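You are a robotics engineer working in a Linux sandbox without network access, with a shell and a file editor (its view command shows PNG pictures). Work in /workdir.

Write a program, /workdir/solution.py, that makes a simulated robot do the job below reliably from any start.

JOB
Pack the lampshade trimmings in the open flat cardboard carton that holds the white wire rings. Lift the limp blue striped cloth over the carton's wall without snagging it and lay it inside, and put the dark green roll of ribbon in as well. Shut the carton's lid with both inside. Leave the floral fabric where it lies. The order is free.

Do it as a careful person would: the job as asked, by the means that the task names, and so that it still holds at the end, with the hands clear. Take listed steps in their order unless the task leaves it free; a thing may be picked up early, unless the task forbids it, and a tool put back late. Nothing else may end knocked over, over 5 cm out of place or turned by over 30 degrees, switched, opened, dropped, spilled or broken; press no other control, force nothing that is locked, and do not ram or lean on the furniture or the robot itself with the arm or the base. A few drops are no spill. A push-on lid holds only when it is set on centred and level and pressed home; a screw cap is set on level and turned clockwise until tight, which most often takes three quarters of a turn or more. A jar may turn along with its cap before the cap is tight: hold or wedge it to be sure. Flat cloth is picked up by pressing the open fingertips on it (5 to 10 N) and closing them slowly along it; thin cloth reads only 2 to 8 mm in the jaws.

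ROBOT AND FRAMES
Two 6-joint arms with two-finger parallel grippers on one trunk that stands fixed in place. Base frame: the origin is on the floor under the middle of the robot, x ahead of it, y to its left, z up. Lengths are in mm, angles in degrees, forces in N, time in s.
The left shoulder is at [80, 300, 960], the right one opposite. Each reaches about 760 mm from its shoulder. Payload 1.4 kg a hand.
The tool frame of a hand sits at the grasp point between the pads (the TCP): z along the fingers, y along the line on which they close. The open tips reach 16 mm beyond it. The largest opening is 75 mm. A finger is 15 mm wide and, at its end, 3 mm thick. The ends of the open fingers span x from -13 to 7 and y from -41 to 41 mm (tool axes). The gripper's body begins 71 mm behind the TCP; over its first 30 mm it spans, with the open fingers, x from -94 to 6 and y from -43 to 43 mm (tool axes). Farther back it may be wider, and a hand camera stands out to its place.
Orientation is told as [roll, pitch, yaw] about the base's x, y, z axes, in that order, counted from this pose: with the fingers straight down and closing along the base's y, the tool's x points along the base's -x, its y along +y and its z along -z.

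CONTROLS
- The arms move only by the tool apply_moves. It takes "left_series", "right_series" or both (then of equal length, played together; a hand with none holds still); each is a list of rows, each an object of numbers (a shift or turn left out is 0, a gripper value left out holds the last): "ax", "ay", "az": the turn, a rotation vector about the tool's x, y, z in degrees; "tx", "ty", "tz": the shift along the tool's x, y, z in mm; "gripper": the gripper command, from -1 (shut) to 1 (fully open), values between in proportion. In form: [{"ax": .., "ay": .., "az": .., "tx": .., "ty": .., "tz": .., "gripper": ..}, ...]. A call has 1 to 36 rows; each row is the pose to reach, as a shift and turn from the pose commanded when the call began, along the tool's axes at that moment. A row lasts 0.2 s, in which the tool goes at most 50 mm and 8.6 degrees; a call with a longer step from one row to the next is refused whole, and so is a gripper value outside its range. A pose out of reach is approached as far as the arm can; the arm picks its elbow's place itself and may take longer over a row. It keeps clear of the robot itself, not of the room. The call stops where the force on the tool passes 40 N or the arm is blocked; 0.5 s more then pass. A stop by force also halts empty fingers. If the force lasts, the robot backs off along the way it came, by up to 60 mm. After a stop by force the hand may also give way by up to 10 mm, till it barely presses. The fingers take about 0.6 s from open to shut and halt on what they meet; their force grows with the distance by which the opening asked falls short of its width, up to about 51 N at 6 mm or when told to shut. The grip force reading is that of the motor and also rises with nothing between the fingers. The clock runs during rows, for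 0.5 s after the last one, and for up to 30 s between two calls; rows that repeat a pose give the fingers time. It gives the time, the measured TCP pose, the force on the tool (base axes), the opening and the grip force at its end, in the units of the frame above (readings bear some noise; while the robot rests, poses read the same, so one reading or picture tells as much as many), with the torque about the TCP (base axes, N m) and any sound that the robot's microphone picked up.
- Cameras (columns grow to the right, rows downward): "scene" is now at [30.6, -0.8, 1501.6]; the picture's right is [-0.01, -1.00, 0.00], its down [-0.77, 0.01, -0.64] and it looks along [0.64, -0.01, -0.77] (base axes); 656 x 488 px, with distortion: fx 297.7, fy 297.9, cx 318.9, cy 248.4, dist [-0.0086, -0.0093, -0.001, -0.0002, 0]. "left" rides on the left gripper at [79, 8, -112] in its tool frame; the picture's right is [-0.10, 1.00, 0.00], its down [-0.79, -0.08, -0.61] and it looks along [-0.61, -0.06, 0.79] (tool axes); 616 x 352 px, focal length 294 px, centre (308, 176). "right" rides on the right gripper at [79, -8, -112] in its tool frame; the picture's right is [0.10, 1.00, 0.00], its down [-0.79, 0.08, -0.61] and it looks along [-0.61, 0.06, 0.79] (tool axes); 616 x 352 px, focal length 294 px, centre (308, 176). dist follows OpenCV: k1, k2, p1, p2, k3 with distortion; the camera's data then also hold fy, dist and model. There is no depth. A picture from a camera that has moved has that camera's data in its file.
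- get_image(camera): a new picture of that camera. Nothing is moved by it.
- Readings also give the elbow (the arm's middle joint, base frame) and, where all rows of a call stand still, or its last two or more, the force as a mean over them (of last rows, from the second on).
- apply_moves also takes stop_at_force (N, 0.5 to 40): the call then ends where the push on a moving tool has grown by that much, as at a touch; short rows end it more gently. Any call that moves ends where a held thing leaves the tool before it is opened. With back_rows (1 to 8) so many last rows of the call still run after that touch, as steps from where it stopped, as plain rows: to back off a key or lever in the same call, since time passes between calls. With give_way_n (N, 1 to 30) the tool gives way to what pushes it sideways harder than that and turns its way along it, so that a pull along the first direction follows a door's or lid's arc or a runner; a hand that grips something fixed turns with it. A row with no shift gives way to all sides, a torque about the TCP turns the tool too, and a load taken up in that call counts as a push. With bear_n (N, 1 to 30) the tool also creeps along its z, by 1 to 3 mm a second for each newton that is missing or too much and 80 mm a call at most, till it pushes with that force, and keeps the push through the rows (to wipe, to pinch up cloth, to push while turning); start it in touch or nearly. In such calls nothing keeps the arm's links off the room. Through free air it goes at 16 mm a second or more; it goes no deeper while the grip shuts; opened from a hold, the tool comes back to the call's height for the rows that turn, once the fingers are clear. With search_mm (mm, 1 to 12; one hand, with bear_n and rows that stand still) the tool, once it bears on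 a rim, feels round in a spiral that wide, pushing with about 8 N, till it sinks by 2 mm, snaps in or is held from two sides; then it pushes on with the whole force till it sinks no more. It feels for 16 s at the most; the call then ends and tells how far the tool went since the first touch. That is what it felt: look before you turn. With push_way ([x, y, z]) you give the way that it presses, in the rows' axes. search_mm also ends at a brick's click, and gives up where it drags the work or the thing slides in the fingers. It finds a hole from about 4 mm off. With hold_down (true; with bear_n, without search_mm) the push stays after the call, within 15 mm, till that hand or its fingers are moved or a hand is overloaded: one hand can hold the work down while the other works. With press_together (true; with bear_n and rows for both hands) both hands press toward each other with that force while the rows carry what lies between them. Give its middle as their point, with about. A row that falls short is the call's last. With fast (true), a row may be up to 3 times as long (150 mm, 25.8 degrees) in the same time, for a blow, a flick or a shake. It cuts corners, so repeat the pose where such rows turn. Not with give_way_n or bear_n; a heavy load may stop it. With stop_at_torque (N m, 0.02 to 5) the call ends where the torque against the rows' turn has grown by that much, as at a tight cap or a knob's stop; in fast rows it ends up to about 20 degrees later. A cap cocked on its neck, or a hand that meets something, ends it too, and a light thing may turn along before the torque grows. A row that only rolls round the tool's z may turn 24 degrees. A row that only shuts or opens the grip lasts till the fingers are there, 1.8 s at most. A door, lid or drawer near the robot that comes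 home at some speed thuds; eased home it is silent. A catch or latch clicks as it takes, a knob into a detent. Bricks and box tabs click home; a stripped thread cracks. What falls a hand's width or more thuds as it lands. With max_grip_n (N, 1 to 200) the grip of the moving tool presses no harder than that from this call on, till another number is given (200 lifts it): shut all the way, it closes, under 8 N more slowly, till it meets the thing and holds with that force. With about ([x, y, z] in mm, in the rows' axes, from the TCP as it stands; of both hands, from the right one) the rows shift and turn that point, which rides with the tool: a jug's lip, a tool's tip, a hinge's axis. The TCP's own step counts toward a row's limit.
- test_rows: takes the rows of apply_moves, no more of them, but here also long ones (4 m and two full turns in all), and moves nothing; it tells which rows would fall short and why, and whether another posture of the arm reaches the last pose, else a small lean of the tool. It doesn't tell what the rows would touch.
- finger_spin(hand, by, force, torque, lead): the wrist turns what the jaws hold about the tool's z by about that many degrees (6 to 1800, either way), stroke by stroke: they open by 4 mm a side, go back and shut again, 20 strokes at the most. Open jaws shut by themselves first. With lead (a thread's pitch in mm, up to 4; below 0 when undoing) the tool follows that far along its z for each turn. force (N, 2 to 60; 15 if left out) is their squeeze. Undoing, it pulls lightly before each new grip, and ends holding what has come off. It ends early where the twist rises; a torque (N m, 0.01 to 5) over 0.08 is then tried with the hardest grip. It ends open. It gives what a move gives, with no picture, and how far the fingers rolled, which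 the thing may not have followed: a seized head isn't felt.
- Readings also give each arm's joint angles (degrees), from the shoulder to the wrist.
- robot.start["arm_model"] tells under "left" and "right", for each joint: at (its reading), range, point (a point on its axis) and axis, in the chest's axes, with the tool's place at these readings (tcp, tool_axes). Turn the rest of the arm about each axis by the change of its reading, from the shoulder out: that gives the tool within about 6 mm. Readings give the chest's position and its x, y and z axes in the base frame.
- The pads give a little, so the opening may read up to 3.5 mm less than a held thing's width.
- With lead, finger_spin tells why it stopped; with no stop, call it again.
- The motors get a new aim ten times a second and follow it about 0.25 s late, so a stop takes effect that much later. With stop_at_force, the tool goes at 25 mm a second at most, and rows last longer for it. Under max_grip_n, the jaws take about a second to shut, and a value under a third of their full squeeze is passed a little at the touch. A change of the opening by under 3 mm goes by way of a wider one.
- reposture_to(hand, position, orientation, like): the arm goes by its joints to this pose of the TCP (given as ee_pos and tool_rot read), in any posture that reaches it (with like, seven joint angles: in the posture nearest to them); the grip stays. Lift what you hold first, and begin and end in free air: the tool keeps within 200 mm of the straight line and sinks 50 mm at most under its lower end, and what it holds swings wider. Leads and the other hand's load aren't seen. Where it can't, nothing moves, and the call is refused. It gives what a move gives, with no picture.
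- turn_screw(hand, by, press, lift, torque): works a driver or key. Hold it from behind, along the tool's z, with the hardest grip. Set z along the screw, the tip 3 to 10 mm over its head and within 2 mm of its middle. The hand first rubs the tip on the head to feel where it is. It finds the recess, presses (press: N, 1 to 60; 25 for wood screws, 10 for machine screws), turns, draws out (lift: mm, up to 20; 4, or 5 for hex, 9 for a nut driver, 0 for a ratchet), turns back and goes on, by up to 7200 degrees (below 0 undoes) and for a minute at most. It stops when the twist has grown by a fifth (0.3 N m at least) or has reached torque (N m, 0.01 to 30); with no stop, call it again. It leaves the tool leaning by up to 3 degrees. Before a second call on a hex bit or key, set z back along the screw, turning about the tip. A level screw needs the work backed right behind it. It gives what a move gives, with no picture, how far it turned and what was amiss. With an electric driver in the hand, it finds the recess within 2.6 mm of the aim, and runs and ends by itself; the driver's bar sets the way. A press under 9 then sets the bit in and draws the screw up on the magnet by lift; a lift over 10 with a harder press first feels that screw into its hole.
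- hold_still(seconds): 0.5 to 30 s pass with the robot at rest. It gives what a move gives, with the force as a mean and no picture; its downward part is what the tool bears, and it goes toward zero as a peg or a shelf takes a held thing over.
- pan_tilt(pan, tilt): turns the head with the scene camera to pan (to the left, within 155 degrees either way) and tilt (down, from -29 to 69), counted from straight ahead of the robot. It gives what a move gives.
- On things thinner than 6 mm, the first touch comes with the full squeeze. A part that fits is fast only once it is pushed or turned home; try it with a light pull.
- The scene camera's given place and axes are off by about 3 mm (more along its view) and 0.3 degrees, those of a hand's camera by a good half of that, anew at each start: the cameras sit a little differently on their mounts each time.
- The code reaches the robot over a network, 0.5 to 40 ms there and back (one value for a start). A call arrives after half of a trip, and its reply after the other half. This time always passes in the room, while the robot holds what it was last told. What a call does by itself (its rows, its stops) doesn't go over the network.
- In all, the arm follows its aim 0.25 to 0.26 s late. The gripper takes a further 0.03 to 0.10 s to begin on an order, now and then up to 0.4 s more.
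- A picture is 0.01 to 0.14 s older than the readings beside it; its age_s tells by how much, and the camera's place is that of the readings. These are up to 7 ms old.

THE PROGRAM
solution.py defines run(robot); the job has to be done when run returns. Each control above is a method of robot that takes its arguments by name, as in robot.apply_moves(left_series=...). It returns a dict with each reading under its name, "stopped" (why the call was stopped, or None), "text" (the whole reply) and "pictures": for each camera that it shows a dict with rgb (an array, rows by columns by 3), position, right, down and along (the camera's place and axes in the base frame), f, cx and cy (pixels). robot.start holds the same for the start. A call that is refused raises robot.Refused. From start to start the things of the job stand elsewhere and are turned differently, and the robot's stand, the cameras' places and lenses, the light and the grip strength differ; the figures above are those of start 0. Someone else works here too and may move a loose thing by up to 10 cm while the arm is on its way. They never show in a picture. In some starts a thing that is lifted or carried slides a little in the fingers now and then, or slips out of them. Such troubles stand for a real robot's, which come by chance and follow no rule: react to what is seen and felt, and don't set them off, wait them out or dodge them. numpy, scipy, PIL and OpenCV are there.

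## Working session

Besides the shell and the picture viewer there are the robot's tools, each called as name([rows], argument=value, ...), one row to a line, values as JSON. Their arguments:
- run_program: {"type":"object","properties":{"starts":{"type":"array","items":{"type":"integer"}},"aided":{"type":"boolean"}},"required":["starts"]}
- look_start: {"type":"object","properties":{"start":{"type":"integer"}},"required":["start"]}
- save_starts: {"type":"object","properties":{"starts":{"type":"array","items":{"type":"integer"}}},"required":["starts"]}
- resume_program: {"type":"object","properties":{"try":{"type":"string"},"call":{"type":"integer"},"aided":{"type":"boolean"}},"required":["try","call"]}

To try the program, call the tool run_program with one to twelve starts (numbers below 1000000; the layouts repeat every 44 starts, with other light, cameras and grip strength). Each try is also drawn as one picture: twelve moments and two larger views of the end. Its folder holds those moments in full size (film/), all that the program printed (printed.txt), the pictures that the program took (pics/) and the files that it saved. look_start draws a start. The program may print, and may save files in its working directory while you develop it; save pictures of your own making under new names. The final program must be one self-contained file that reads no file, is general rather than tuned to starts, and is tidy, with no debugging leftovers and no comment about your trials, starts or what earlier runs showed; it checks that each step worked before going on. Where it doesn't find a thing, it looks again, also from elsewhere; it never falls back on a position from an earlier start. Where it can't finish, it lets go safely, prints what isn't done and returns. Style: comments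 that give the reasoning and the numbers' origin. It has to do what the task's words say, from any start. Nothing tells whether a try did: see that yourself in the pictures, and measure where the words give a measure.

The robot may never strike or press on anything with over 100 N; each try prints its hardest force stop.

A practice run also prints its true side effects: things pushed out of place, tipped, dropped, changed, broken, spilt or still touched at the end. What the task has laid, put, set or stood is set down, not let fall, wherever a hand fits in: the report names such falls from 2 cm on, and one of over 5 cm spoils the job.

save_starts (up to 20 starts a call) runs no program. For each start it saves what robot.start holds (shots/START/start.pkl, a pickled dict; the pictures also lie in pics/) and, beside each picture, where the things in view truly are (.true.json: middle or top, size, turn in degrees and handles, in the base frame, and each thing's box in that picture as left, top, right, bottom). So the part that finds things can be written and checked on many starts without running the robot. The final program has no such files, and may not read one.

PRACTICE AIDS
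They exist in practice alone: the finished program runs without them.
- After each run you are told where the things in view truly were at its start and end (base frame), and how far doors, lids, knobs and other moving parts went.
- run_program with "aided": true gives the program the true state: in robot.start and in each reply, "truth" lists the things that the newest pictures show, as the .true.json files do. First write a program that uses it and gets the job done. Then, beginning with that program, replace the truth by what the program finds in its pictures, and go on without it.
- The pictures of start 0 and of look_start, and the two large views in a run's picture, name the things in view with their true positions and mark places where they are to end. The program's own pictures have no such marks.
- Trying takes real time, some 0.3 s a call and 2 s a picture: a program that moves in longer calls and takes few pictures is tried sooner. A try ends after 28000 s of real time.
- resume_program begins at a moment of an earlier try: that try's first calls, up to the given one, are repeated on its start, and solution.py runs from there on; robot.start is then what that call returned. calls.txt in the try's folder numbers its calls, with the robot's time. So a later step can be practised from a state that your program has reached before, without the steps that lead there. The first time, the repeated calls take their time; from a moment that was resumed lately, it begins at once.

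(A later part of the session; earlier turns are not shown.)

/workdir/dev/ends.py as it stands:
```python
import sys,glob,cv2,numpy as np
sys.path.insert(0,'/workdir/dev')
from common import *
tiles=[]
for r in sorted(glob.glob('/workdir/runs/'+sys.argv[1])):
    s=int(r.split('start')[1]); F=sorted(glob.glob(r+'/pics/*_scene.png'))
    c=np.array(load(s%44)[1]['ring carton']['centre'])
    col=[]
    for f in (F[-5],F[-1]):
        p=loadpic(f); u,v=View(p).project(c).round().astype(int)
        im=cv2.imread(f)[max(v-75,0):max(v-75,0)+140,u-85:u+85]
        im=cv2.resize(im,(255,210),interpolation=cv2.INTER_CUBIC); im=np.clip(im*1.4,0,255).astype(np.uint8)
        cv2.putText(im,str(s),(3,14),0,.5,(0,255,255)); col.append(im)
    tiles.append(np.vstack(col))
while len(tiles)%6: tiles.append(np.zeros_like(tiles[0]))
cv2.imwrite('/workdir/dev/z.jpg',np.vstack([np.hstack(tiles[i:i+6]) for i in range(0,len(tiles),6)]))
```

View /workdir/dev/z.jpg

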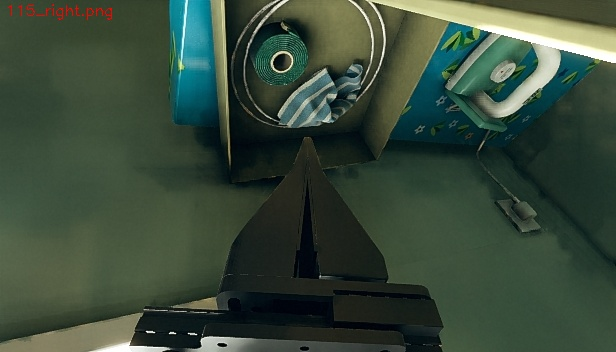

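run_program(starts=[1085,1086,1087,1088,1089,1090,1091,1092,1093,1094,1095])

```text
start 1085: the program ran to its end; ended at 170 s after 98 calls; force stops 0; side effects: none; picture: runs/044_start1085/film.png
truly, at the start (base frame, mm): ribbon roll middle [317.0, 69.0, 786.0], turned 159.0 degrees; ring carton middle [590.0, -71.0, 798.0], turned -39.0 degrees; striped rag middle [483.0, 204.0, 788.0], its own corners [[428.0, 187.0, 773.0], [434.0, 160.0, 798.0], [543.0, 116.0, 782.0], [440.0, 216.0, 782.0]], 27% lying open; ring carton lid middle [700.0, 62.0, 972.0], turned to 105.1 degrees (shut 0.0, open 120.0); wool pressing mat middle [346.0, 347.0, 766.0], turned -45.0 degrees; floral fabric piece middle [250.0, 387.0, 773.0], its own corners [[28.0, 411.0, 772.0], [278.0, 186.0, 772.0], [451.0, 357.0, 780.0], [203.0, 581.0, 772.0]], 100% lying open; iron rest middle [566.0, 368.0, 779.0], turned 135.0 degrees; wire ring middle [584.0, -69.0, 765.0], turned 141.0 degrees; wire ring middle [599.0, -74.0, 768.0], turned -177.0 degrees; iron dial middle [769.0, 192.0, 807.0], turned to 0.0 degrees (shut 0.0, open 240.0); craft iron middle [758.0, 204.0, 817.0], turned 132.0 degrees; small spray bottle trigger middle [672.0, 614.0, 940.0], turned to -0.0 degrees (shut 0.0, open 20.0); small spray bottle middle [700.0, 601.0, 872.0], turned -25.0 degrees
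truly, at the end (base frame, mm): ribbon roll middle [538.0, -122.0, 782.0], turned 161.0 degrees; ring carton middle [591.0, -73.0, 798.0], turned -39.0 degrees; striped rag middle [581.0, -35.0, 786.0], its own corners [[596.0, 5.0, 764.0], [518.0, -30.0, 764.0], [630.0, -136.0, 764.0], [529.0, -9.0, 769.0]], 25% lying open; ring carton lid middle [588.0, -77.0, 838.0], turned to -0.0 degrees (shut 0.0, open 120.0); floral fabric piece middle [250.0, 387.0, 773.0], its own corners [[28.0, 411.0, 772.0], [278.0, 186.0, 772.0], [451.0, 357.0, 780.0], [203.0, 581.0, 772.0]], 100% lying open; wool pressing mat middle [346.0, 347.0, 766.0], turned -45.0 degrees; iron rest middle [566.0, 368.0, 779.0], turned 135.0 degrees; stiffener bottle middle [-1.0, 694.0, 844.0], turned -70.0 degrees
truly, parts that move: ring carton lid turns from 0 (shut) to 120 (open) degrees: 105.1 at the start, -0 to 105.2 on the way, -0 at the end; iron dial turns from 0 (shut) to 240 (open) degrees: 0 at the start, 0 to 0 on the way, 0 at the end; small spray bottle trigger turns from 0 (shut) to 20 (open) degrees: -0 at the start, -0 to -0 on the way, -0 at the end
Trying again: the ribbon roll is no longer where it was
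The roll and the cloth are in the carton, and its lid is shut.

start 1086: the program ran to its end; ended at 175 s after 95 calls; force stops 0; side effects: none; picture: runs/044_start1086/film.png
truly, at the start (base frame, mm): ribbon roll middle [301.0, 54.0, 786.0], turned 77.0 degrees; ring carton middle [594.0, -37.0, 798.0], turned -44.0 degrees; striped rag middle [413.0, 204.0, 788.0], its own corners [[357.0, 187.0, 773.0], [364.0, 160.0, 798.0], [472.0, 116.0, 782.0], [369.0, 216.0, 782.0]], 27% lying open; ring carton lid middle [714.0, 88.0, 972.0], turned to 105.1 degrees (shut 0.0, open 120.0); iron rest middle [495.0, 368.0, 779.0], turned 135.0 degrees; wool pressing mat middle [276.0, 347.0, 766.0], turned -45.0 degrees; floral fabric piece middle [180.0, 387.0, 773.0], its own corners [[-43.0, 411.0, 772.0], [207.0, 186.0, 772.0], [381.0, 357.0, 780.0], [133.0, 581.0, 772.0]], 100% lying open; iron dial middle [700.0, 191.0, 807.0], turned to 0.0 degrees (shut 0.0, open 240.0); craft iron middle [689.0, 203.0, 817.0], turned 132.0 degrees; small spray bottle middle [629.0, 601.0, 872.0], turned -25.0 degrees; wire ring middle [588.0, -34.0, 765.0], turned 136.0 degrees; wire ring middle [603.0, -41.0, 768.0], turned 178.0 degrees
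truly, at the end (base frame, mm): ribbon roll middle [531.0, -58.0, 781.0], turned 65.0 degrees; ring carton middle [585.0, -28.0, 798.0], turned -44.0 degrees; striped rag middle [607.0, 5.0, 784.0], its own corners [[653.0, 19.0, 764.0], [559.0, 38.0, 773.0], [567.0, -83.0, 769.0], [589.0, 43.0, 764.0]], 22% lying open; ring carton lid middle [582.0, -32.0, 838.0], turned to -0.0 degrees (shut 0.0, open 120.0); floral fabric piece middle [180.0, 387.0, 773.0], its own corners [[-43.0, 411.0, 772.0], [208.0, 186.0, 772.0], [381.0, 357.0, 780.0], [133.0, 581.0, 772.0]], 100% lying open; wool pressing mat middle [276.0, 347.0, 766.0], turned -45.0 degrees; iron rest middle [495.0, 368.0, 779.0], turned 135.0 degrees; small spray bottle trigger middle [602.0, 614.0, 940.0], turned to -0.0 degrees (shut 0.0, open 20.0); small spray bottle middle [629.0, 601.0, 872.0], turned -25.0 degrees
truly, parts that move: ring carton lid turns from 0 (shut) to 120 (open) degrees: 105.1 at the start, -0 to 105.2 on the way, -0 at the end; iron dial turns from 0 (shut) to 240 (open) degrees: 0 at the start, 0 to 0 on the way, 0 at the end; small spray bottle trigger turns from 0 (shut) to 20 (open) degrees: -0 at the start, -0 to -0 on the way, -0 at the end
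The roll and the cloth are in the carton, and its lid is shut.

start 1087: the program ran to its end; ended at 185 s after 95 calls; force stops 0; side effects: none; picture: runs/044_start1087/film.png
truly, at the start (base frame, mm): ribbon roll middle [402.0, 37.0, 786.0], turned -48.0 degrees; ring carton middle [585.0, -97.0, 798.0], turned 113.0 degrees; striped rag middle [483.0, 204.0, 788.0], its own corners [[428.0, 187.0, 773.0], [434.0, 160.0, 798.0], [543.0, 116.0, 782.0], [440.0, 216.0, 782.0]], 27% lying open; ring carton lid middle [426.0, -165.0, 972.0], turned to 105.1 degrees (shut 0.0, open 120.0); wool pressing mat middle [346.0, 347.0, 766.0], turned -45.0 degrees; floral fabric piece middle [250.0, 387.0, 773.0], its own corners [[28.0, 411.0, 772.0], [278.0, 186.0, 772.0], [451.0, 357.0, 780.0], [203.0, 581.0, 772.0]], 100% lying open; iron rest middle [566.0, 368.0, 779.0], turned 135.0 degrees; iron dial middle [771.0, 191.0, 807.0], turned to 0.0 degrees (shut 0.0, open 240.0); craft iron middle [760.0, 203.0, 817.0], turned 132.0 degrees; small spray bottle trigger middle [672.0, 614.0, 940.0], turned to -0.0 degrees (shut 0.0, open 20.0); wire ring middle [578.0, -90.0, 768.0], turned -25.0 degrees; wire ring middle [589.0, -101.0, 765.0], turned -67.0 degrees; small spray bottle middle [700.0, 601.0, 872.0], turned -25.0 degrees
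truly, at the end (base frame, mm): ribbon roll middle [533.0, -32.0, 777.0], turned -78.0 degrees; ring carton middle [574.0, -82.0, 798.0], turned 115.0 degrees; striped rag middle [623.0, -72.0, 783.0], its own corners [[706.0, -54.0, 764.0], [625.0, -12.0, 764.0], [594.0, -49.0, 771.0], [641.0, -14.0, 771.0]], 27% lying open; ring carton lid middle [579.0, -80.0, 838.0], turned to -0.0 degrees (shut 0.0, open 120.0); floral fabric piece middle [250.0, 387.0, 773.0], its own corners [[28.0, 411.0, 772.0], [278.0, 186.0, 772.0], [451.0, 357.0, 780.0], [203.0, 581.0, 772.0]], 100% lying open; wool pressing mat middle [346.0, 347.0, 766.0], turned -45.0 degrees; iron rest middle [566.0, 368.0, 779.0], turned 135.0 degrees; stiffener bottle middle [-1.0, 694.0, 844.0], turned -70.0 degrees
truly, parts that move: ring carton lid turns from 0 (shut) to 120 (open) degrees: 105.1 at the start, -0 to 105.5 on the way, -0 at the end; iron dial turns from 0 (shut) to 240 (open) degrees: 0 at the start, 0 to 0 on the way, 0 at the end; small spray bottle trigger turns from 0 (shut) to 20 (open) degrees: -0 at the start, -0 to -0 on the way, -0 at the end
Trying again: the ribbon roll is no longer where it was
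The roll and the cloth are in the carton, and its lid is shut.

start 1088: the program ran to its end; ended at 145 s after 79 calls; force stops 0; side effects: none; picture: runs/044_start1088/film.png
truly, at the start (base frame, mm): ribbon roll middle [346.0, 35.0, 786.0], turned -77.0 degrees; ring carton middle [590.0, -144.0, 798.0], turned 122.0 degrees; striped rag middle [483.0, 134.0, 788.0], its own corners [[428.0, 116.0, 773.0], [434.0, 89.0, 798.0], [543.0, 45.0, 782.0], [440.0, 145.0, 782.0]], 27% lying open; ring carton lid middle [444.0, -235.0, 972.0], turned to 105.1 degrees (shut 0.0, open 120.0); wool pressing mat middle [346.0, 276.0, 766.0], turned -45.0 degrees; floral fabric piece middle [250.0, 316.0, 773.0], its own corners [[28.0, 341.0, 772.0], [278.0, 115.0, 772.0], [451.0, 286.0, 780.0], [203.0, 511.0, 772.0]], 100% lying open; iron rest middle [566.0, 297.0, 779.0], turned 135.0 degrees; small spray bottle middle [700.0, 530.0, 872.0], turned -25.0 degrees; wire ring middle [583.0, -138.0, 768.0], turned -16.0 degrees; wire ring middle [595.0, -147.0, 765.0], turned -58.0 degrees; iron dial middle [769.0, 121.0, 807.0], turned to 0.0 degrees (shut 0.0, open 240.0); craft iron middle [758.0, 133.0, 817.0], turned 132.0 degrees
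truly, at the end (base frame, mm): ribbon roll middle [561.0, -123.0, 777.0], turned -94.0 degrees; ring carton middle [590.0, -144.0, 798.0], turned 122.0 degrees; striped rag middle [621.0, -110.0, 781.0], its own corners [[587.0, -100.0, 765.0], [577.0, -106.0, 802.0], [583.0, -203.0, 766.0], [582.0, -82.0, 773.0]], 25% lying open; ring carton lid middle [595.0, -141.0, 839.0], turned to 0.2 degrees (shut 0.0, open 120.0); floral fabric piece middle [250.0, 316.0, 773.0], its own corners [[28.0, 341.0, 772.0], [278.0, 115.0, 772.0], [451.0, 286.0, 780.0], [203.0, 511.0, 772.0]], 100% lying open; wool pressing mat middle [346.0, 276.0, 766.0], turned -45.0 degrees; stiffener bottle middle [-1.0, 624.0, 844.0], turned -70.0 degrees; iron rest middle [566.0, 297.0, 779.0], turned 135.0 degrees; spare glue bottle middle [-60.0, 647.0, 818.0], turned -67.0 degrees; small spray bottle trigger middle [672.0, 543.0, 940.0], turned to -0.0 degrees (shut 0.0, open 20.0); wire ring middle [583.0, -138.0, 768.0], turned -16.0 degrees; wire ring middle [595.0, -147.0, 765.0], turned -58.0 degrees
truly, parts that move: ring carton lid turns from 0 (shut) to 120 (open) degrees: 105.1 at the start, 0.2 to 105.1 on the way, 0.2 at the end; iron dial turns from 0 (shut) to 240 (open) degrees: 0 at the start, 0 to 0 on the way, 0 at the end; small spray bottle trigger turns from 0 (shut) to 20 (open) degrees: -0 at the start, -0 to -0 on the way, -0 at the end
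The roll and the cloth are in the carton, and its lid is shut.

start 1089: the program ran to its end; ended at 205 s after 100 calls; force stops 0; side effects: none; picture: runs/044_start1089/film.png
truly, at the start (base frame, mm): ribbon roll middle [266.0, 98.0, 786.0], turned -52.0 degrees; ring carton middle [549.0, -56.0, 798.0], turned 47.0 degrees; striped rag middle [413.0, 204.0, 788.0], its own corners [[357.0, 187.0, 773.0], [364.0, 160.0, 798.0], [472.0, 116.0, 782.0], [369.0, 216.0, 782.0]], 27% lying open; ring carton lid middle [424.0, 63.0, 972.0], turned to 105.1 degrees (shut 0.0, open 120.0); iron rest middle [495.0, 368.0, 779.0], turned 135.0 degrees; wool pressing mat middle [276.0, 347.0, 766.0], turned -45.0 degrees; floral fabric piece middle [180.0, 387.0, 773.0], its own corners [[-43.0, 411.0, 772.0], [207.0, 186.0, 772.0], [381.0, 357.0, 780.0], [133.0, 581.0, 772.0]], 100% lying open; iron dial middle [699.0, 192.0, 807.0], turned to 0.0 degrees (shut 0.0, open 240.0); craft iron middle [688.0, 204.0, 817.0], turned 132.0 degrees; wire ring middle [547.0, -62.0, 765.0], turned -134.0 degrees; wire ring middle [553.0, -47.0, 768.0], turned -92.0 degrees; small spray bottle middle [629.0, 601.0, 872.0], turned -25.0 degrees
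truly, at the end (base frame, mm): ring carton middle [550.0, -56.0, 798.0], turned 47.0 degrees; striped rag middle [550.0, -50.0, 782.0], its own corners [[617.0, -43.0, 764.0], [517.0, -20.0, 764.0], [473.0, -65.0, 764.0], [553.0, -10.0, 792.0]], 25% lying open; ring carton lid middle [554.0, -59.0, 838.0], turned to -0.0 degrees (shut 0.0, open 120.0); floral fabric piece middle [180.0, 387.0, 773.0], its own corners [[-43.0, 411.0, 772.0], [208.0, 186.0, 772.0], [381.0, 357.0, 780.0], [133.0, 581.0, 772.0]], 100% lying open; wool pressing mat middle [276.0, 347.0, 766.0], turned -45.0 degrees; iron rest middle [495.0, 368.0, 779.0], turned 135.0 degrees; small spray bottle trigger middle [602.0, 614.0, 940.0], turned to -0.0 degrees (shut 0.0, open 20.0); small spray bottle middle [629.0, 601.0, 872.0], turned -25.0 degrees
truly, parts that move: ring carton lid turns from 0 (shut) to 120 (open) degrees: 105.1 at the start, -0 to 105.1 on the way, -0 at the end; iron dial turns from 0 (shut) to 240 (open) degrees: 0 at the start, 0 to 0 on the way, 0 at the end; small spray bottle trigger turns from 0 (shut) to 20 (open) degrees: -0 at the start, -0 to -0 on the way, -0 at the end
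The roll and the cloth are in the carton, and its lid is shut.

start 1090: the program ran to its end; ended at 142 s after 83 calls; force stops 0; side effects: none; picture: runs/044_start1090/film.png
truly, at the start (base frame, mm): ribbon roll middle [281.0, 161.0, 786.0], turned 37.0 degrees; ring carton middle [573.0, 64.0, 798.0], turned -36.0 degrees; striped rag middle [413.0, 275.0, 788.0], its own corners [[357.0, 257.0, 773.0], [364.0, 231.0, 798.0], [472.0, 187.0, 782.0], [369.0, 287.0, 782.0]], 27% lying open; ring carton lid middle [676.0, 203.0, 972.0], turned to 105.1 degrees (shut 0.0, open 120.0); iron rest middle [495.0, 439.0, 779.0], turned 135.0 degrees; wool pressing mat middle [276.0, 417.0, 766.0], turned -45.0 degrees; floral fabric piece middle [180.0, 458.0, 773.0], its own corners [[-43.0, 482.0, 772.0], [207.0, 257.0, 772.0], [381.0, 427.0, 780.0], [133.0, 652.0, 772.0]], 100% lying open; wire ring middle [567.0, 65.0, 765.0], turned 143.0 degrees; craft iron middle [688.0, 275.0, 817.0], turned 132.0 degrees; wire ring middle [582.0, 61.0, 768.0], turned -175.0 degrees; small spray bottle trigger middle [602.0, 685.0, 940.0], turned to -0.0 degrees (shut 0.0, open 20.0); small spray bottle middle [629.0, 672.0, 872.0], turned -25.0 degrees
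truly, at the end (base frame, mm): ring carton middle [575.0, 62.0, 798.0], turned -36.0 degrees; striped rag middle [595.0, 90.0, 783.0], its own corners [[606.0, 50.0, 764.0], [555.0, 33.0, 764.0], [680.0, 76.0, 764.0], [536.0, 82.0, 764.0]], 27% lying open; ring carton lid middle [572.0, 58.0, 838.0], turned to -0.0 degrees (shut 0.0, open 120.0); wool pressing mat middle [276.0, 417.0, 766.0], turned -45.0 degrees; floral fabric piece middle [180.0, 458.0, 773.0], its own corners [[-43.0, 482.0, 772.0], [207.0, 257.0, 772.0], [381.0, 427.0, 780.0], [133.0, 652.0, 772.0]], 100% lying open; iron rest middle [495.0, 439.0, 779.0], turned 135.0 degrees; small spray bottle trigger middle [602.0, 685.0, 940.0], turned to -0.0 degrees (shut 0.0, open 20.0)
truly, parts that move: ring carton lid turns from 0 (shut) to 120 (open) degrees: 105.1 at the start, -0 to 105.2 on the way, -0 at the end; small spray bottle trigger turns from 0 (shut) to 20 (open) degrees: -0 at the start, -0 to -0 on the way, -0 at the end; iron dial turns from 0 (shut) to 240 (open) degrees: 0 at the start, 0 to 0 on the way, 0 at the end
The roll and the cloth are in the carton, and its lid is shut.

start 1091: the program ran to its end; ended at 160 s after 86 calls; force stops 0; side effects: none; picture: runs/044_start1091/film.png
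truly, at the start (base frame, mm): ribbon roll middle [395.0, 8.0, 786.0], turned -55.0 degrees; ring carton middle [583.0, -148.0, 798.0], turned 36.0 degrees; striped rag middle [483.0, 134.0, 788.0], its own corners [[428.0, 116.0, 773.0], [434.0, 89.0, 798.0], [543.0, 45.0, 782.0], [440.0, 145.0, 782.0]], 27% lying open; ring carton lid middle [480.0, -9.0, 972.0], turned to 105.1 degrees (shut 0.0, open 120.0); wool pressing mat middle [346.0, 276.0, 766.0], turned -45.0 degrees; floral fabric piece middle [250.0, 316.0, 773.0], its own corners [[28.0, 341.0, 772.0], [278.0, 115.0, 772.0], [451.0, 286.0, 780.0], [203.0, 511.0, 772.0]], 100% lying open; iron rest middle [566.0, 297.0, 779.0], turned 135.0 degrees; wire ring middle [579.0, -154.0, 765.0], turned -144.0 degrees; wire ring middle [588.0, -141.0, 768.0], turned -102.0 degrees; small spray bottle middle [700.0, 530.0, 872.0], turned -25.0 degrees; iron dial middle [770.0, 121.0, 807.0], turned to 0.0 degrees (shut 0.0, open 240.0); craft iron middle [759.0, 133.0, 817.0], turned 132.0 degrees
truly, at the end (base frame, mm): ribbon roll middle [666.0, -138.0, 781.0], turned -6.0 degrees; ring carton middle [583.0, -149.0, 798.0], turned 36.0 degrees; striped rag middle [572.0, -148.0, 779.0], its own corners [[520.0, -159.0, 764.0], [511.0, -176.0, 794.0], [591.0, -177.0, 766.0], [524.0, -155.0, 781.0]], 21% lying open; ring carton lid middle [586.0, -153.0, 838.0], turned to -0.0 degrees (shut 0.0, open 120.0); floral fabric piece middle [250.0, 316.0, 773.0], its own corners [[28.0, 341.0, 772.0], [278.0, 115.0, 772.0], [451.0, 286.0, 780.0], [203.0, 511.0, 772.0]], 100% lying open; wool pressing mat middle [346.0, 276.0, 766.0], turned -45.0 degrees; stiffener bottle middle [-1.0, 624.0, 844.0],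 turned -70.0 degrees; iron rest middle [566.0, 297.0, 779.0], turned 135.0 degrees; spare glue bottle middle [-60.0, 647.0, 818.0], turned -67.0 degrees; small spray bottle trigger middle [672.0, 543.0, 940.0], turned to -0.0 degrees (shut 0.0, open 20.0)
truly, parts that move: ring carton lid turns from 0 (shut) to 120 (open) degrees: 105.1 at the start, -0 to 105.1 on the way, -0 at the end; iron dial turns from 0 (shut) to 240 (open) degrees: 0 at the start, 0 to 0 on the way, 0 at the end; small spray bottle trigger turns from 0 (shut) to 20 (open) degrees: -0 at the start, -0 to -0 on the way, -0 at the end
The roll and the cloth are in the carton, and its lid is shut.

start 1092: the program ran to its end; ended at 169 s after 93 calls; force stops 0; side effects: none; picture: runs/044_start1092/film.png
truly, at the start (base frame, mm): ribbon roll middle [223.0, 101.0, 786.0], turned 0.0 degrees; ring carton middle [565.0, -79.0, 798.0], turned -51.0 degrees; striped rag middle [413.0, 204.0, 788.0], its own corners [[357.0, 187.0, 773.0], [364.0, 160.0, 798.0], [472.0, 116.0, 782.0], [369.0, 216.0, 782.0]], 27% lying open; ring carton lid middle [698.0, 30.0, 972.0], turned to 104.8 degrees (shut 0.0, open 120.0); iron rest middle [495.0, 368.0, 779.0], turned 135.0 degrees; wool pressing mat middle [276.0, 347.0, 766.0], turned -45.0 degrees; floral fabric piece middle [180.0, 387.0, 773.0], its own corners [[-43.0, 411.0, 772.0], [207.0, 186.0, 772.0], [381.0, 357.0, 780.0], [133.0, 581.0, 772.0]], 100% lying open; iron dial middle [699.0, 192.0, 807.0], turned to 0.0 degrees (shut 0.0, open 240.0); craft iron middle [688.0, 204.0, 817.0], turned 132.0 degrees; wire ring middle [560.0, -76.0, 765.0], turned 129.0 degrees; wire ring middle [570.0, -82.0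, 768.0], turned 169.0 degrees; small spray bottle middle [629.0, 601.0, 872.0], turned -25.0 degrees
truly, at the end (base frame, mm): ring carton middle [549.0, -64.0, 798.0], turned -51.0 degrees; striped rag middle [570.0, -50.0, 785.0], its own corners [[623.0, -41.0, 766.0], [580.0, 14.0, 764.0], [514.0, -102.0, 764.0], [555.0, 18.0, 764.0]], 27% lying open; ring carton lid middle [545.0, -68.0, 838.0], turned to -0.0 degrees (shut 0.0, open 120.0); floral fabric piece middle [180.0, 387.0, 773.0], its own corners [[-43.0, 411.0, 772.0], [208.0, 186.0, 772.0], [381.0, 357.0, 780.0], [132.0, 581.0, 772.0]], 100% lying open; wool pressing mat middle [276.0, 347.0, 766.0], turned -45.0 degrees; iron rest middle [495.0, 368.0, 779.0], turned 135.0 degrees; small spray bottle trigger middle [602.0, 614.0, 940.0], turned to -0.0 degrees (shut 0.0, open 20.0); small spray bottle middle [629.0, 601.0, 872.0], turned -25.0 degrees; wire ring middle [544.0, -61.0, 765.0], turned 129.0 degrees; wire ring middle [554.0, -67.0, 770.0], turned 169.0 degrees; stiffener bottle middle [-72.0, 694.0, 844.0], turned -70.0 degrees
truly, parts that move: ring carton lid turns from 0 (shut) to 120 (open) degrees: 104.8 at the start, -0 to 105.7 on the way, -0 at the end; iron dial turns from 0 (shut) to 240 (open) degrees: 0 at the start, 0 to 0 on the way, 0 at the end; small spray bottle trigger turns from 0 (shut) to 20 (open) degrees: -0 at the start, -0 to -0 on the way, -0 at the end
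The roll and the cloth are in the carton, and its lid is shut.

start 1093: the program ran to its end; ended at 159 s after 89 calls; force stops 0; side effects: none; picture: runs/044_start1093/film.png
truly, at the start (base frame, mm): ribbon roll middle [370.0, 45.0, 786.0], turned -163.0 degrees; ring carton middle [573.0, -114.0, 798.0], turned -50.0 degrees; striped rag middle [483.0, 204.0, 788.0], its own corners [[428.0, 187.0, 773.0], [434.0, 160.0, 798.0], [543.0, 116.0, 782.0], [440.0, 216.0, 782.0]], 27% lying open; ring carton lid middle [706.0, -3.0, 972.0], turned to 105.1 degrees (shut 0.0, open 120.0); wool pressing mat middle [346.0, 347.0, 766.0], turned -45.0 degrees; floral fabric piece middle [250.0, 387.0, 773.0], its own corners [[28.0, 411.0, 772.0], [278.0, 186.0, 772.0], [451.0, 357.0, 780.0], [203.0, 581.0, 772.0]], 100% lying open; iron rest middle [566.0, 368.0, 779.0], turned 135.0 degrees; wire ring middle [568.0, -111.0, 765.0], turned 130.0 degrees; wire ring middle [582.0, -118.0, 768.0], turned 172.0 degrees; iron dial middle [771.0, 191.0, 807.0], turned to 0.0 degrees (shut 0.0, open 240.0); craft iron middle [760.0, 203.0, 817.0], turned 132.0 degrees; small spray bottle trigger middle [672.0, 614.0, 940.0], turned to -0.0 degrees (shut 0.0, open 20.0); small spray bottle middle [700.0, 601.0, 872.0], turned -25.0 degrees
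truly, at the end (base frame, mm): ring carton middle [573.0, -114.0, 798.0], turned -50.0 degrees; striped rag middle [600.0, -89.0, 782.0], its own corners [[606.0, -28.0, 765.0], [563.0, -50.0, 781.0], [535.0, -181.0, 764.0], [598.0, -38.0, 768.0]], 24% lying open; ring carton lid middle [569.0, -117.0, 838.0], turned to -0.0 degrees (shut 0.0, open 120.0); floral fabric piece middle [250.0, 387.0, 773.0], its own corners [[28.0, 411.0, 772.0], [278.0, 186.0, 772.0], [451.0, 357.0, 780.0], [203.0, 581.0, 772.0]], 100% lying open; wool pressing mat middle [346.0, 347.0, 766.0], turned -45.0 degrees; iron rest middle [566.0, 368.0, 779.0], turned 135.0 degrees; wire ring middle [568.0, -111.0, 765.0], turned 130.0 degrees; wire ring middle [581.0, -119.0, 768.0], turned 172.0 degrees; small spray bottle trigger middle [672.0, 614.0, 940.0], turned to -0.0 degrees (shut 0.0, open 20.0)
truly, parts that move: ring carton lid turns from 0 (shut) to 120 (open) degrees: 105.1 at the start, -0 to 105.1 on the way, -0 at the end; iron dial turns from 0 (shut) to 240 (open) degrees: 0 at the start, 0 to 0 on the way, 0 at the end; small spray bottle trigger turns from 0 (shut) to 20 (open) degrees: -0 at the start, -0 to -0 on the way, -0 at the end
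The roll and the cloth are in the carton, and its lid is shut.

start 1094: the program ran to its end; ended at 153 s after 90 calls; force stops 0; side effects: none; picture: runs/044_start1094/film.png
truly, at the start (base frame, mm): ribbon roll middle [262.0, 64.0, 786.0], turned 72.0 degrees; ring carton middle [516.0, -49.0, 798.0], turned -45.0 degrees; striped rag middle [413.0, 204.0, 788.0], its own corners [[357.0, 187.0, 773.0], [364.0, 160.0, 798.0], [472.0, 116.0, 782.0], [369.0, 216.0, 782.0]], 27% lying open; ring carton lid middle [638.0, 73.0, 972.0], turned to 105.0 degrees (shut 0.0, open 120.0); iron rest middle [495.0, 368.0, 779.0], turned 135.0 degrees; wool pressing mat middle [276.0, 347.0, 766.0], turned -45.0 degrees; floral fabric piece middle [180.0, 387.0, 773.0], its own corners [[-43.0, 411.0, 772.0], [207.0, 186.0, 772.0], [381.0, 357.0, 780.0], [133.0, 581.0, 772.0]], 100% lying open; iron dial middle [699.0, 192.0, 807.0], turned to 0.0 degrees (shut 0.0, open 240.0); craft iron middle [688.0, 204.0, 817.0], turned 132.0 degrees; wire ring middle [511.0, -47.0, 765.0], turned 135.0 degrees; wire ring middle [522.0, -52.0, 768.0], turned 175.0 degrees; small spray bottle middle [629.0, 601.0, 872.0], turned -25.0 degrees
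truly, at the end (base frame, mm): ribbon roll middle [449.0, -77.0, 782.0], turned 38.0 degrees; ring carton middle [517.0, -50.0, 798.0], turned -45.0 degrees; striped rag middle [536.0, -24.0, 782.0], its own corners [[563.0, 22.0, 764.0], [474.0, 1.0, 764.0], [478.0, -63.0, 765.0], [510.0, 16.0, 782.0]], 25% lying open; ring carton lid middle [513.0, -54.0, 838.0], turned to -0.0 degrees (shut 0.0, open 120.0); floral fabric piece middle [180.0, 387.0, 773.0], its own corners [[-43.0, 411.0, 772.0], [208.0, 186.0, 772.0], [381.0, 357.0, 780.0], [133.0, 581.0, 772.0]], 100% lying open; wool pressing mat middle [276.0, 347.0, 766.0], turned -45.0 degrees; iron rest middle [495.0, 368.0, 779.0], turned 135.0 degrees; small spray bottle trigger middle [602.0, 614.0, 940.0], turned to -0.0 degrees (shut 0.0, open 20.0); wire ring middle [512.0, -48.0, 765.0], turned 135.0 degrees; wire ring middle [521.0, -52.0, 768.0], turned 176.0 degrees; small spray bottle middle [629.0, 601.0, 872.0], turned -25.0 degrees
truly, parts that move: ring carton lid turns from 0 (shut) to 120 (open) degrees: 105 at the start, -0 to 105.1 on the way, -0 at the end; iron dial turns from 0 (shut) to 240 (open) degrees: 0 at the start, 0 to 0 on the way, 0 at the end; small spray bottle trigger turns from 0 (shut) to 20 (open) degrees: -0 at the start, -0 to -0 on the way, -0 at the end
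The roll and the cloth are in the carton, and its lid is shut.

start 1095: the program ran to its end; ended at 200 s after 104 calls; force stops 0; side effects: none; picture: runs/044_start1095/film.png
truly, at the start (base frame, mm): ribbon roll middle [434.0, -51.0, 786.0], turned -31.0 degrees; ring carton middle [624.0, -247.0, 798.0], turned 139.0 degrees; striped rag middle [554.0, 63.0, 788.0], its own corners [[498.0, 45.0, 773.0], [505.0, 19.0, 798.0], [613.0, -26.0, 782.0], [511.0, 75.0, 782.0]], 27% lying open; ring carton lid middle [511.0, -379.0, 972.0], turned to 105.1 degrees (shut 0.0, open 120.0); floral fabric piece middle [321.0, 246.0, 773.0], its own corners [[98.0, 270.0, 772.0], [349.0, 44.0, 772.0], [522.0, 215.0, 780.0], [274.0, 440.0, 772.0]], 100% lying open; wool pressing mat middle [417.0, 205.0, 766.0], turned -45.0 degrees; wire ring middle [615.0, -244.0, 768.0], turned 1.0 degrees; iron rest middle [636.0, 226.0, 779.0], turned 135.0 degrees; wire ring middle [630.0, -250.0, 765.0], turned -41.0 degrees; small spray bottle trigger middle [743.0, 473.0, 940.0], turned to -0.0 degrees (shut 0.0, open 20.0); small spray bottle middle [771.0, 460.0, 872.0], turned -25.0 degrees; lid middle [69.0, 553.0, 923.0], turned -70.0 degrees; stiffener bottle middle [69.0, 553.0, 844.0], turned -70.0 degrees
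truly, at the end (base frame, mm): ribbon roll middle [587.0, -155.0, 783.0], turned -109.0 degrees; ring carton middle [619.0, -245.0, 798.0], turned 141.0 degrees; striped rag middle [583.0, -257.0, 786.0], its own corners [[569.0, -254.0, 764.0], [515.0, -259.0, 806.0], [598.0, -340.0, 773.0], [551.0, -212.0, 788.0]], 21% lying open; ring carton lid middle [622.0, -241.0, 838.0], turned to 0.0 degrees (shut 0.0, open 120.0); floral fabric piece middle [321.0, 246.0, 773.0], its own corners [[98.0, 270.0, 772.0], [349.0, 44.0, 772.0], [522.0, 215.0, 780.0], [274.0, 440.0, 772.0]], 100% lying open; wool pressing mat middle [417.0, 205.0, 766.0], turned -45.0 degrees; wire ring middle [611.0, -242.0, 768.0], turned 2.0 degrees; wire ring middle [625.0, -247.0, 765.0], turned -40.0 degrees
truly, parts that move: ring carton lid turns from 0 (shut) to 120 (open) degrees: 105.1 at the start, 0 to 105.5 on the way, 0 at the end; small spray bottle trigger turns from 0 (shut) to 20 (open) degrees: -0 at the start, -0 to -0 on the way, -0 at the end; pin tin lid turns from 0 (shut) to 120 (open) degrees: -0 at the start, -0 to -0 on the way, -0 at the end; iron dial turns from 0 (shut) to 240 (open) degrees: 0 at the start, 0 to 0 on the way, 0 at the end
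Trying again: the ribbon roll is not in sight
The roll and the cloth are in the carton, and its lid is shut.
```

```bash
cd /workdir && md5sum solution.py && python3 dev/ends.py '044*'
```

```text
77d3ec2ea7c374181c0618e1a10f588e  solution.py
```

View /workdir/dev/z.jpg

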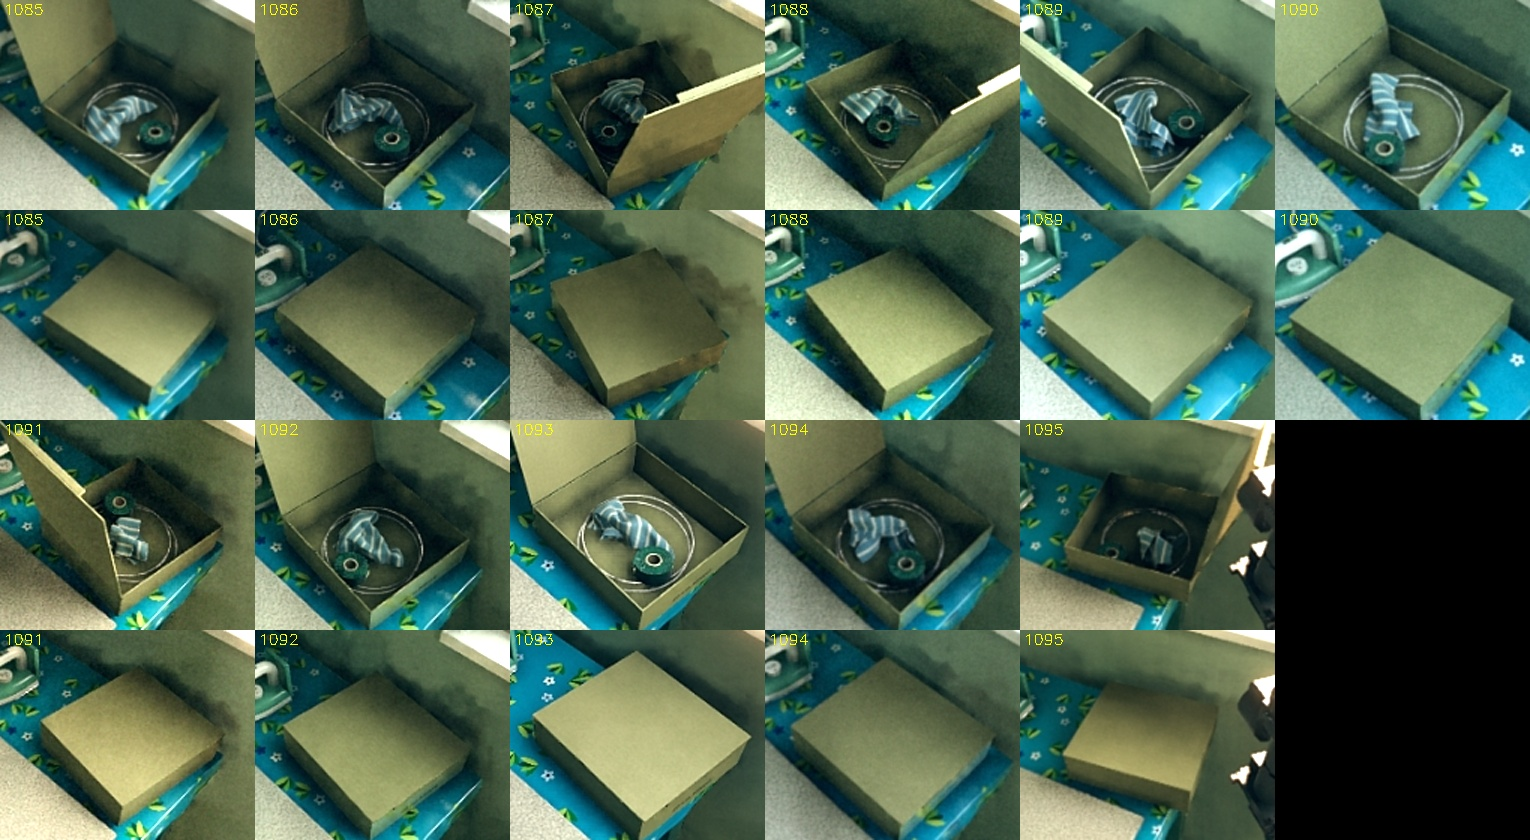

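```bash
cd /workdir && md5sum solution.py && cat src/*.py | md5sum && wc -l solution.py
```

```text
77d3ec2ea7c374181c0618e1a10f588e  solution.py
77d3ec2ea7c374181c0618e1a10f588e  -
1409 solution.py
```

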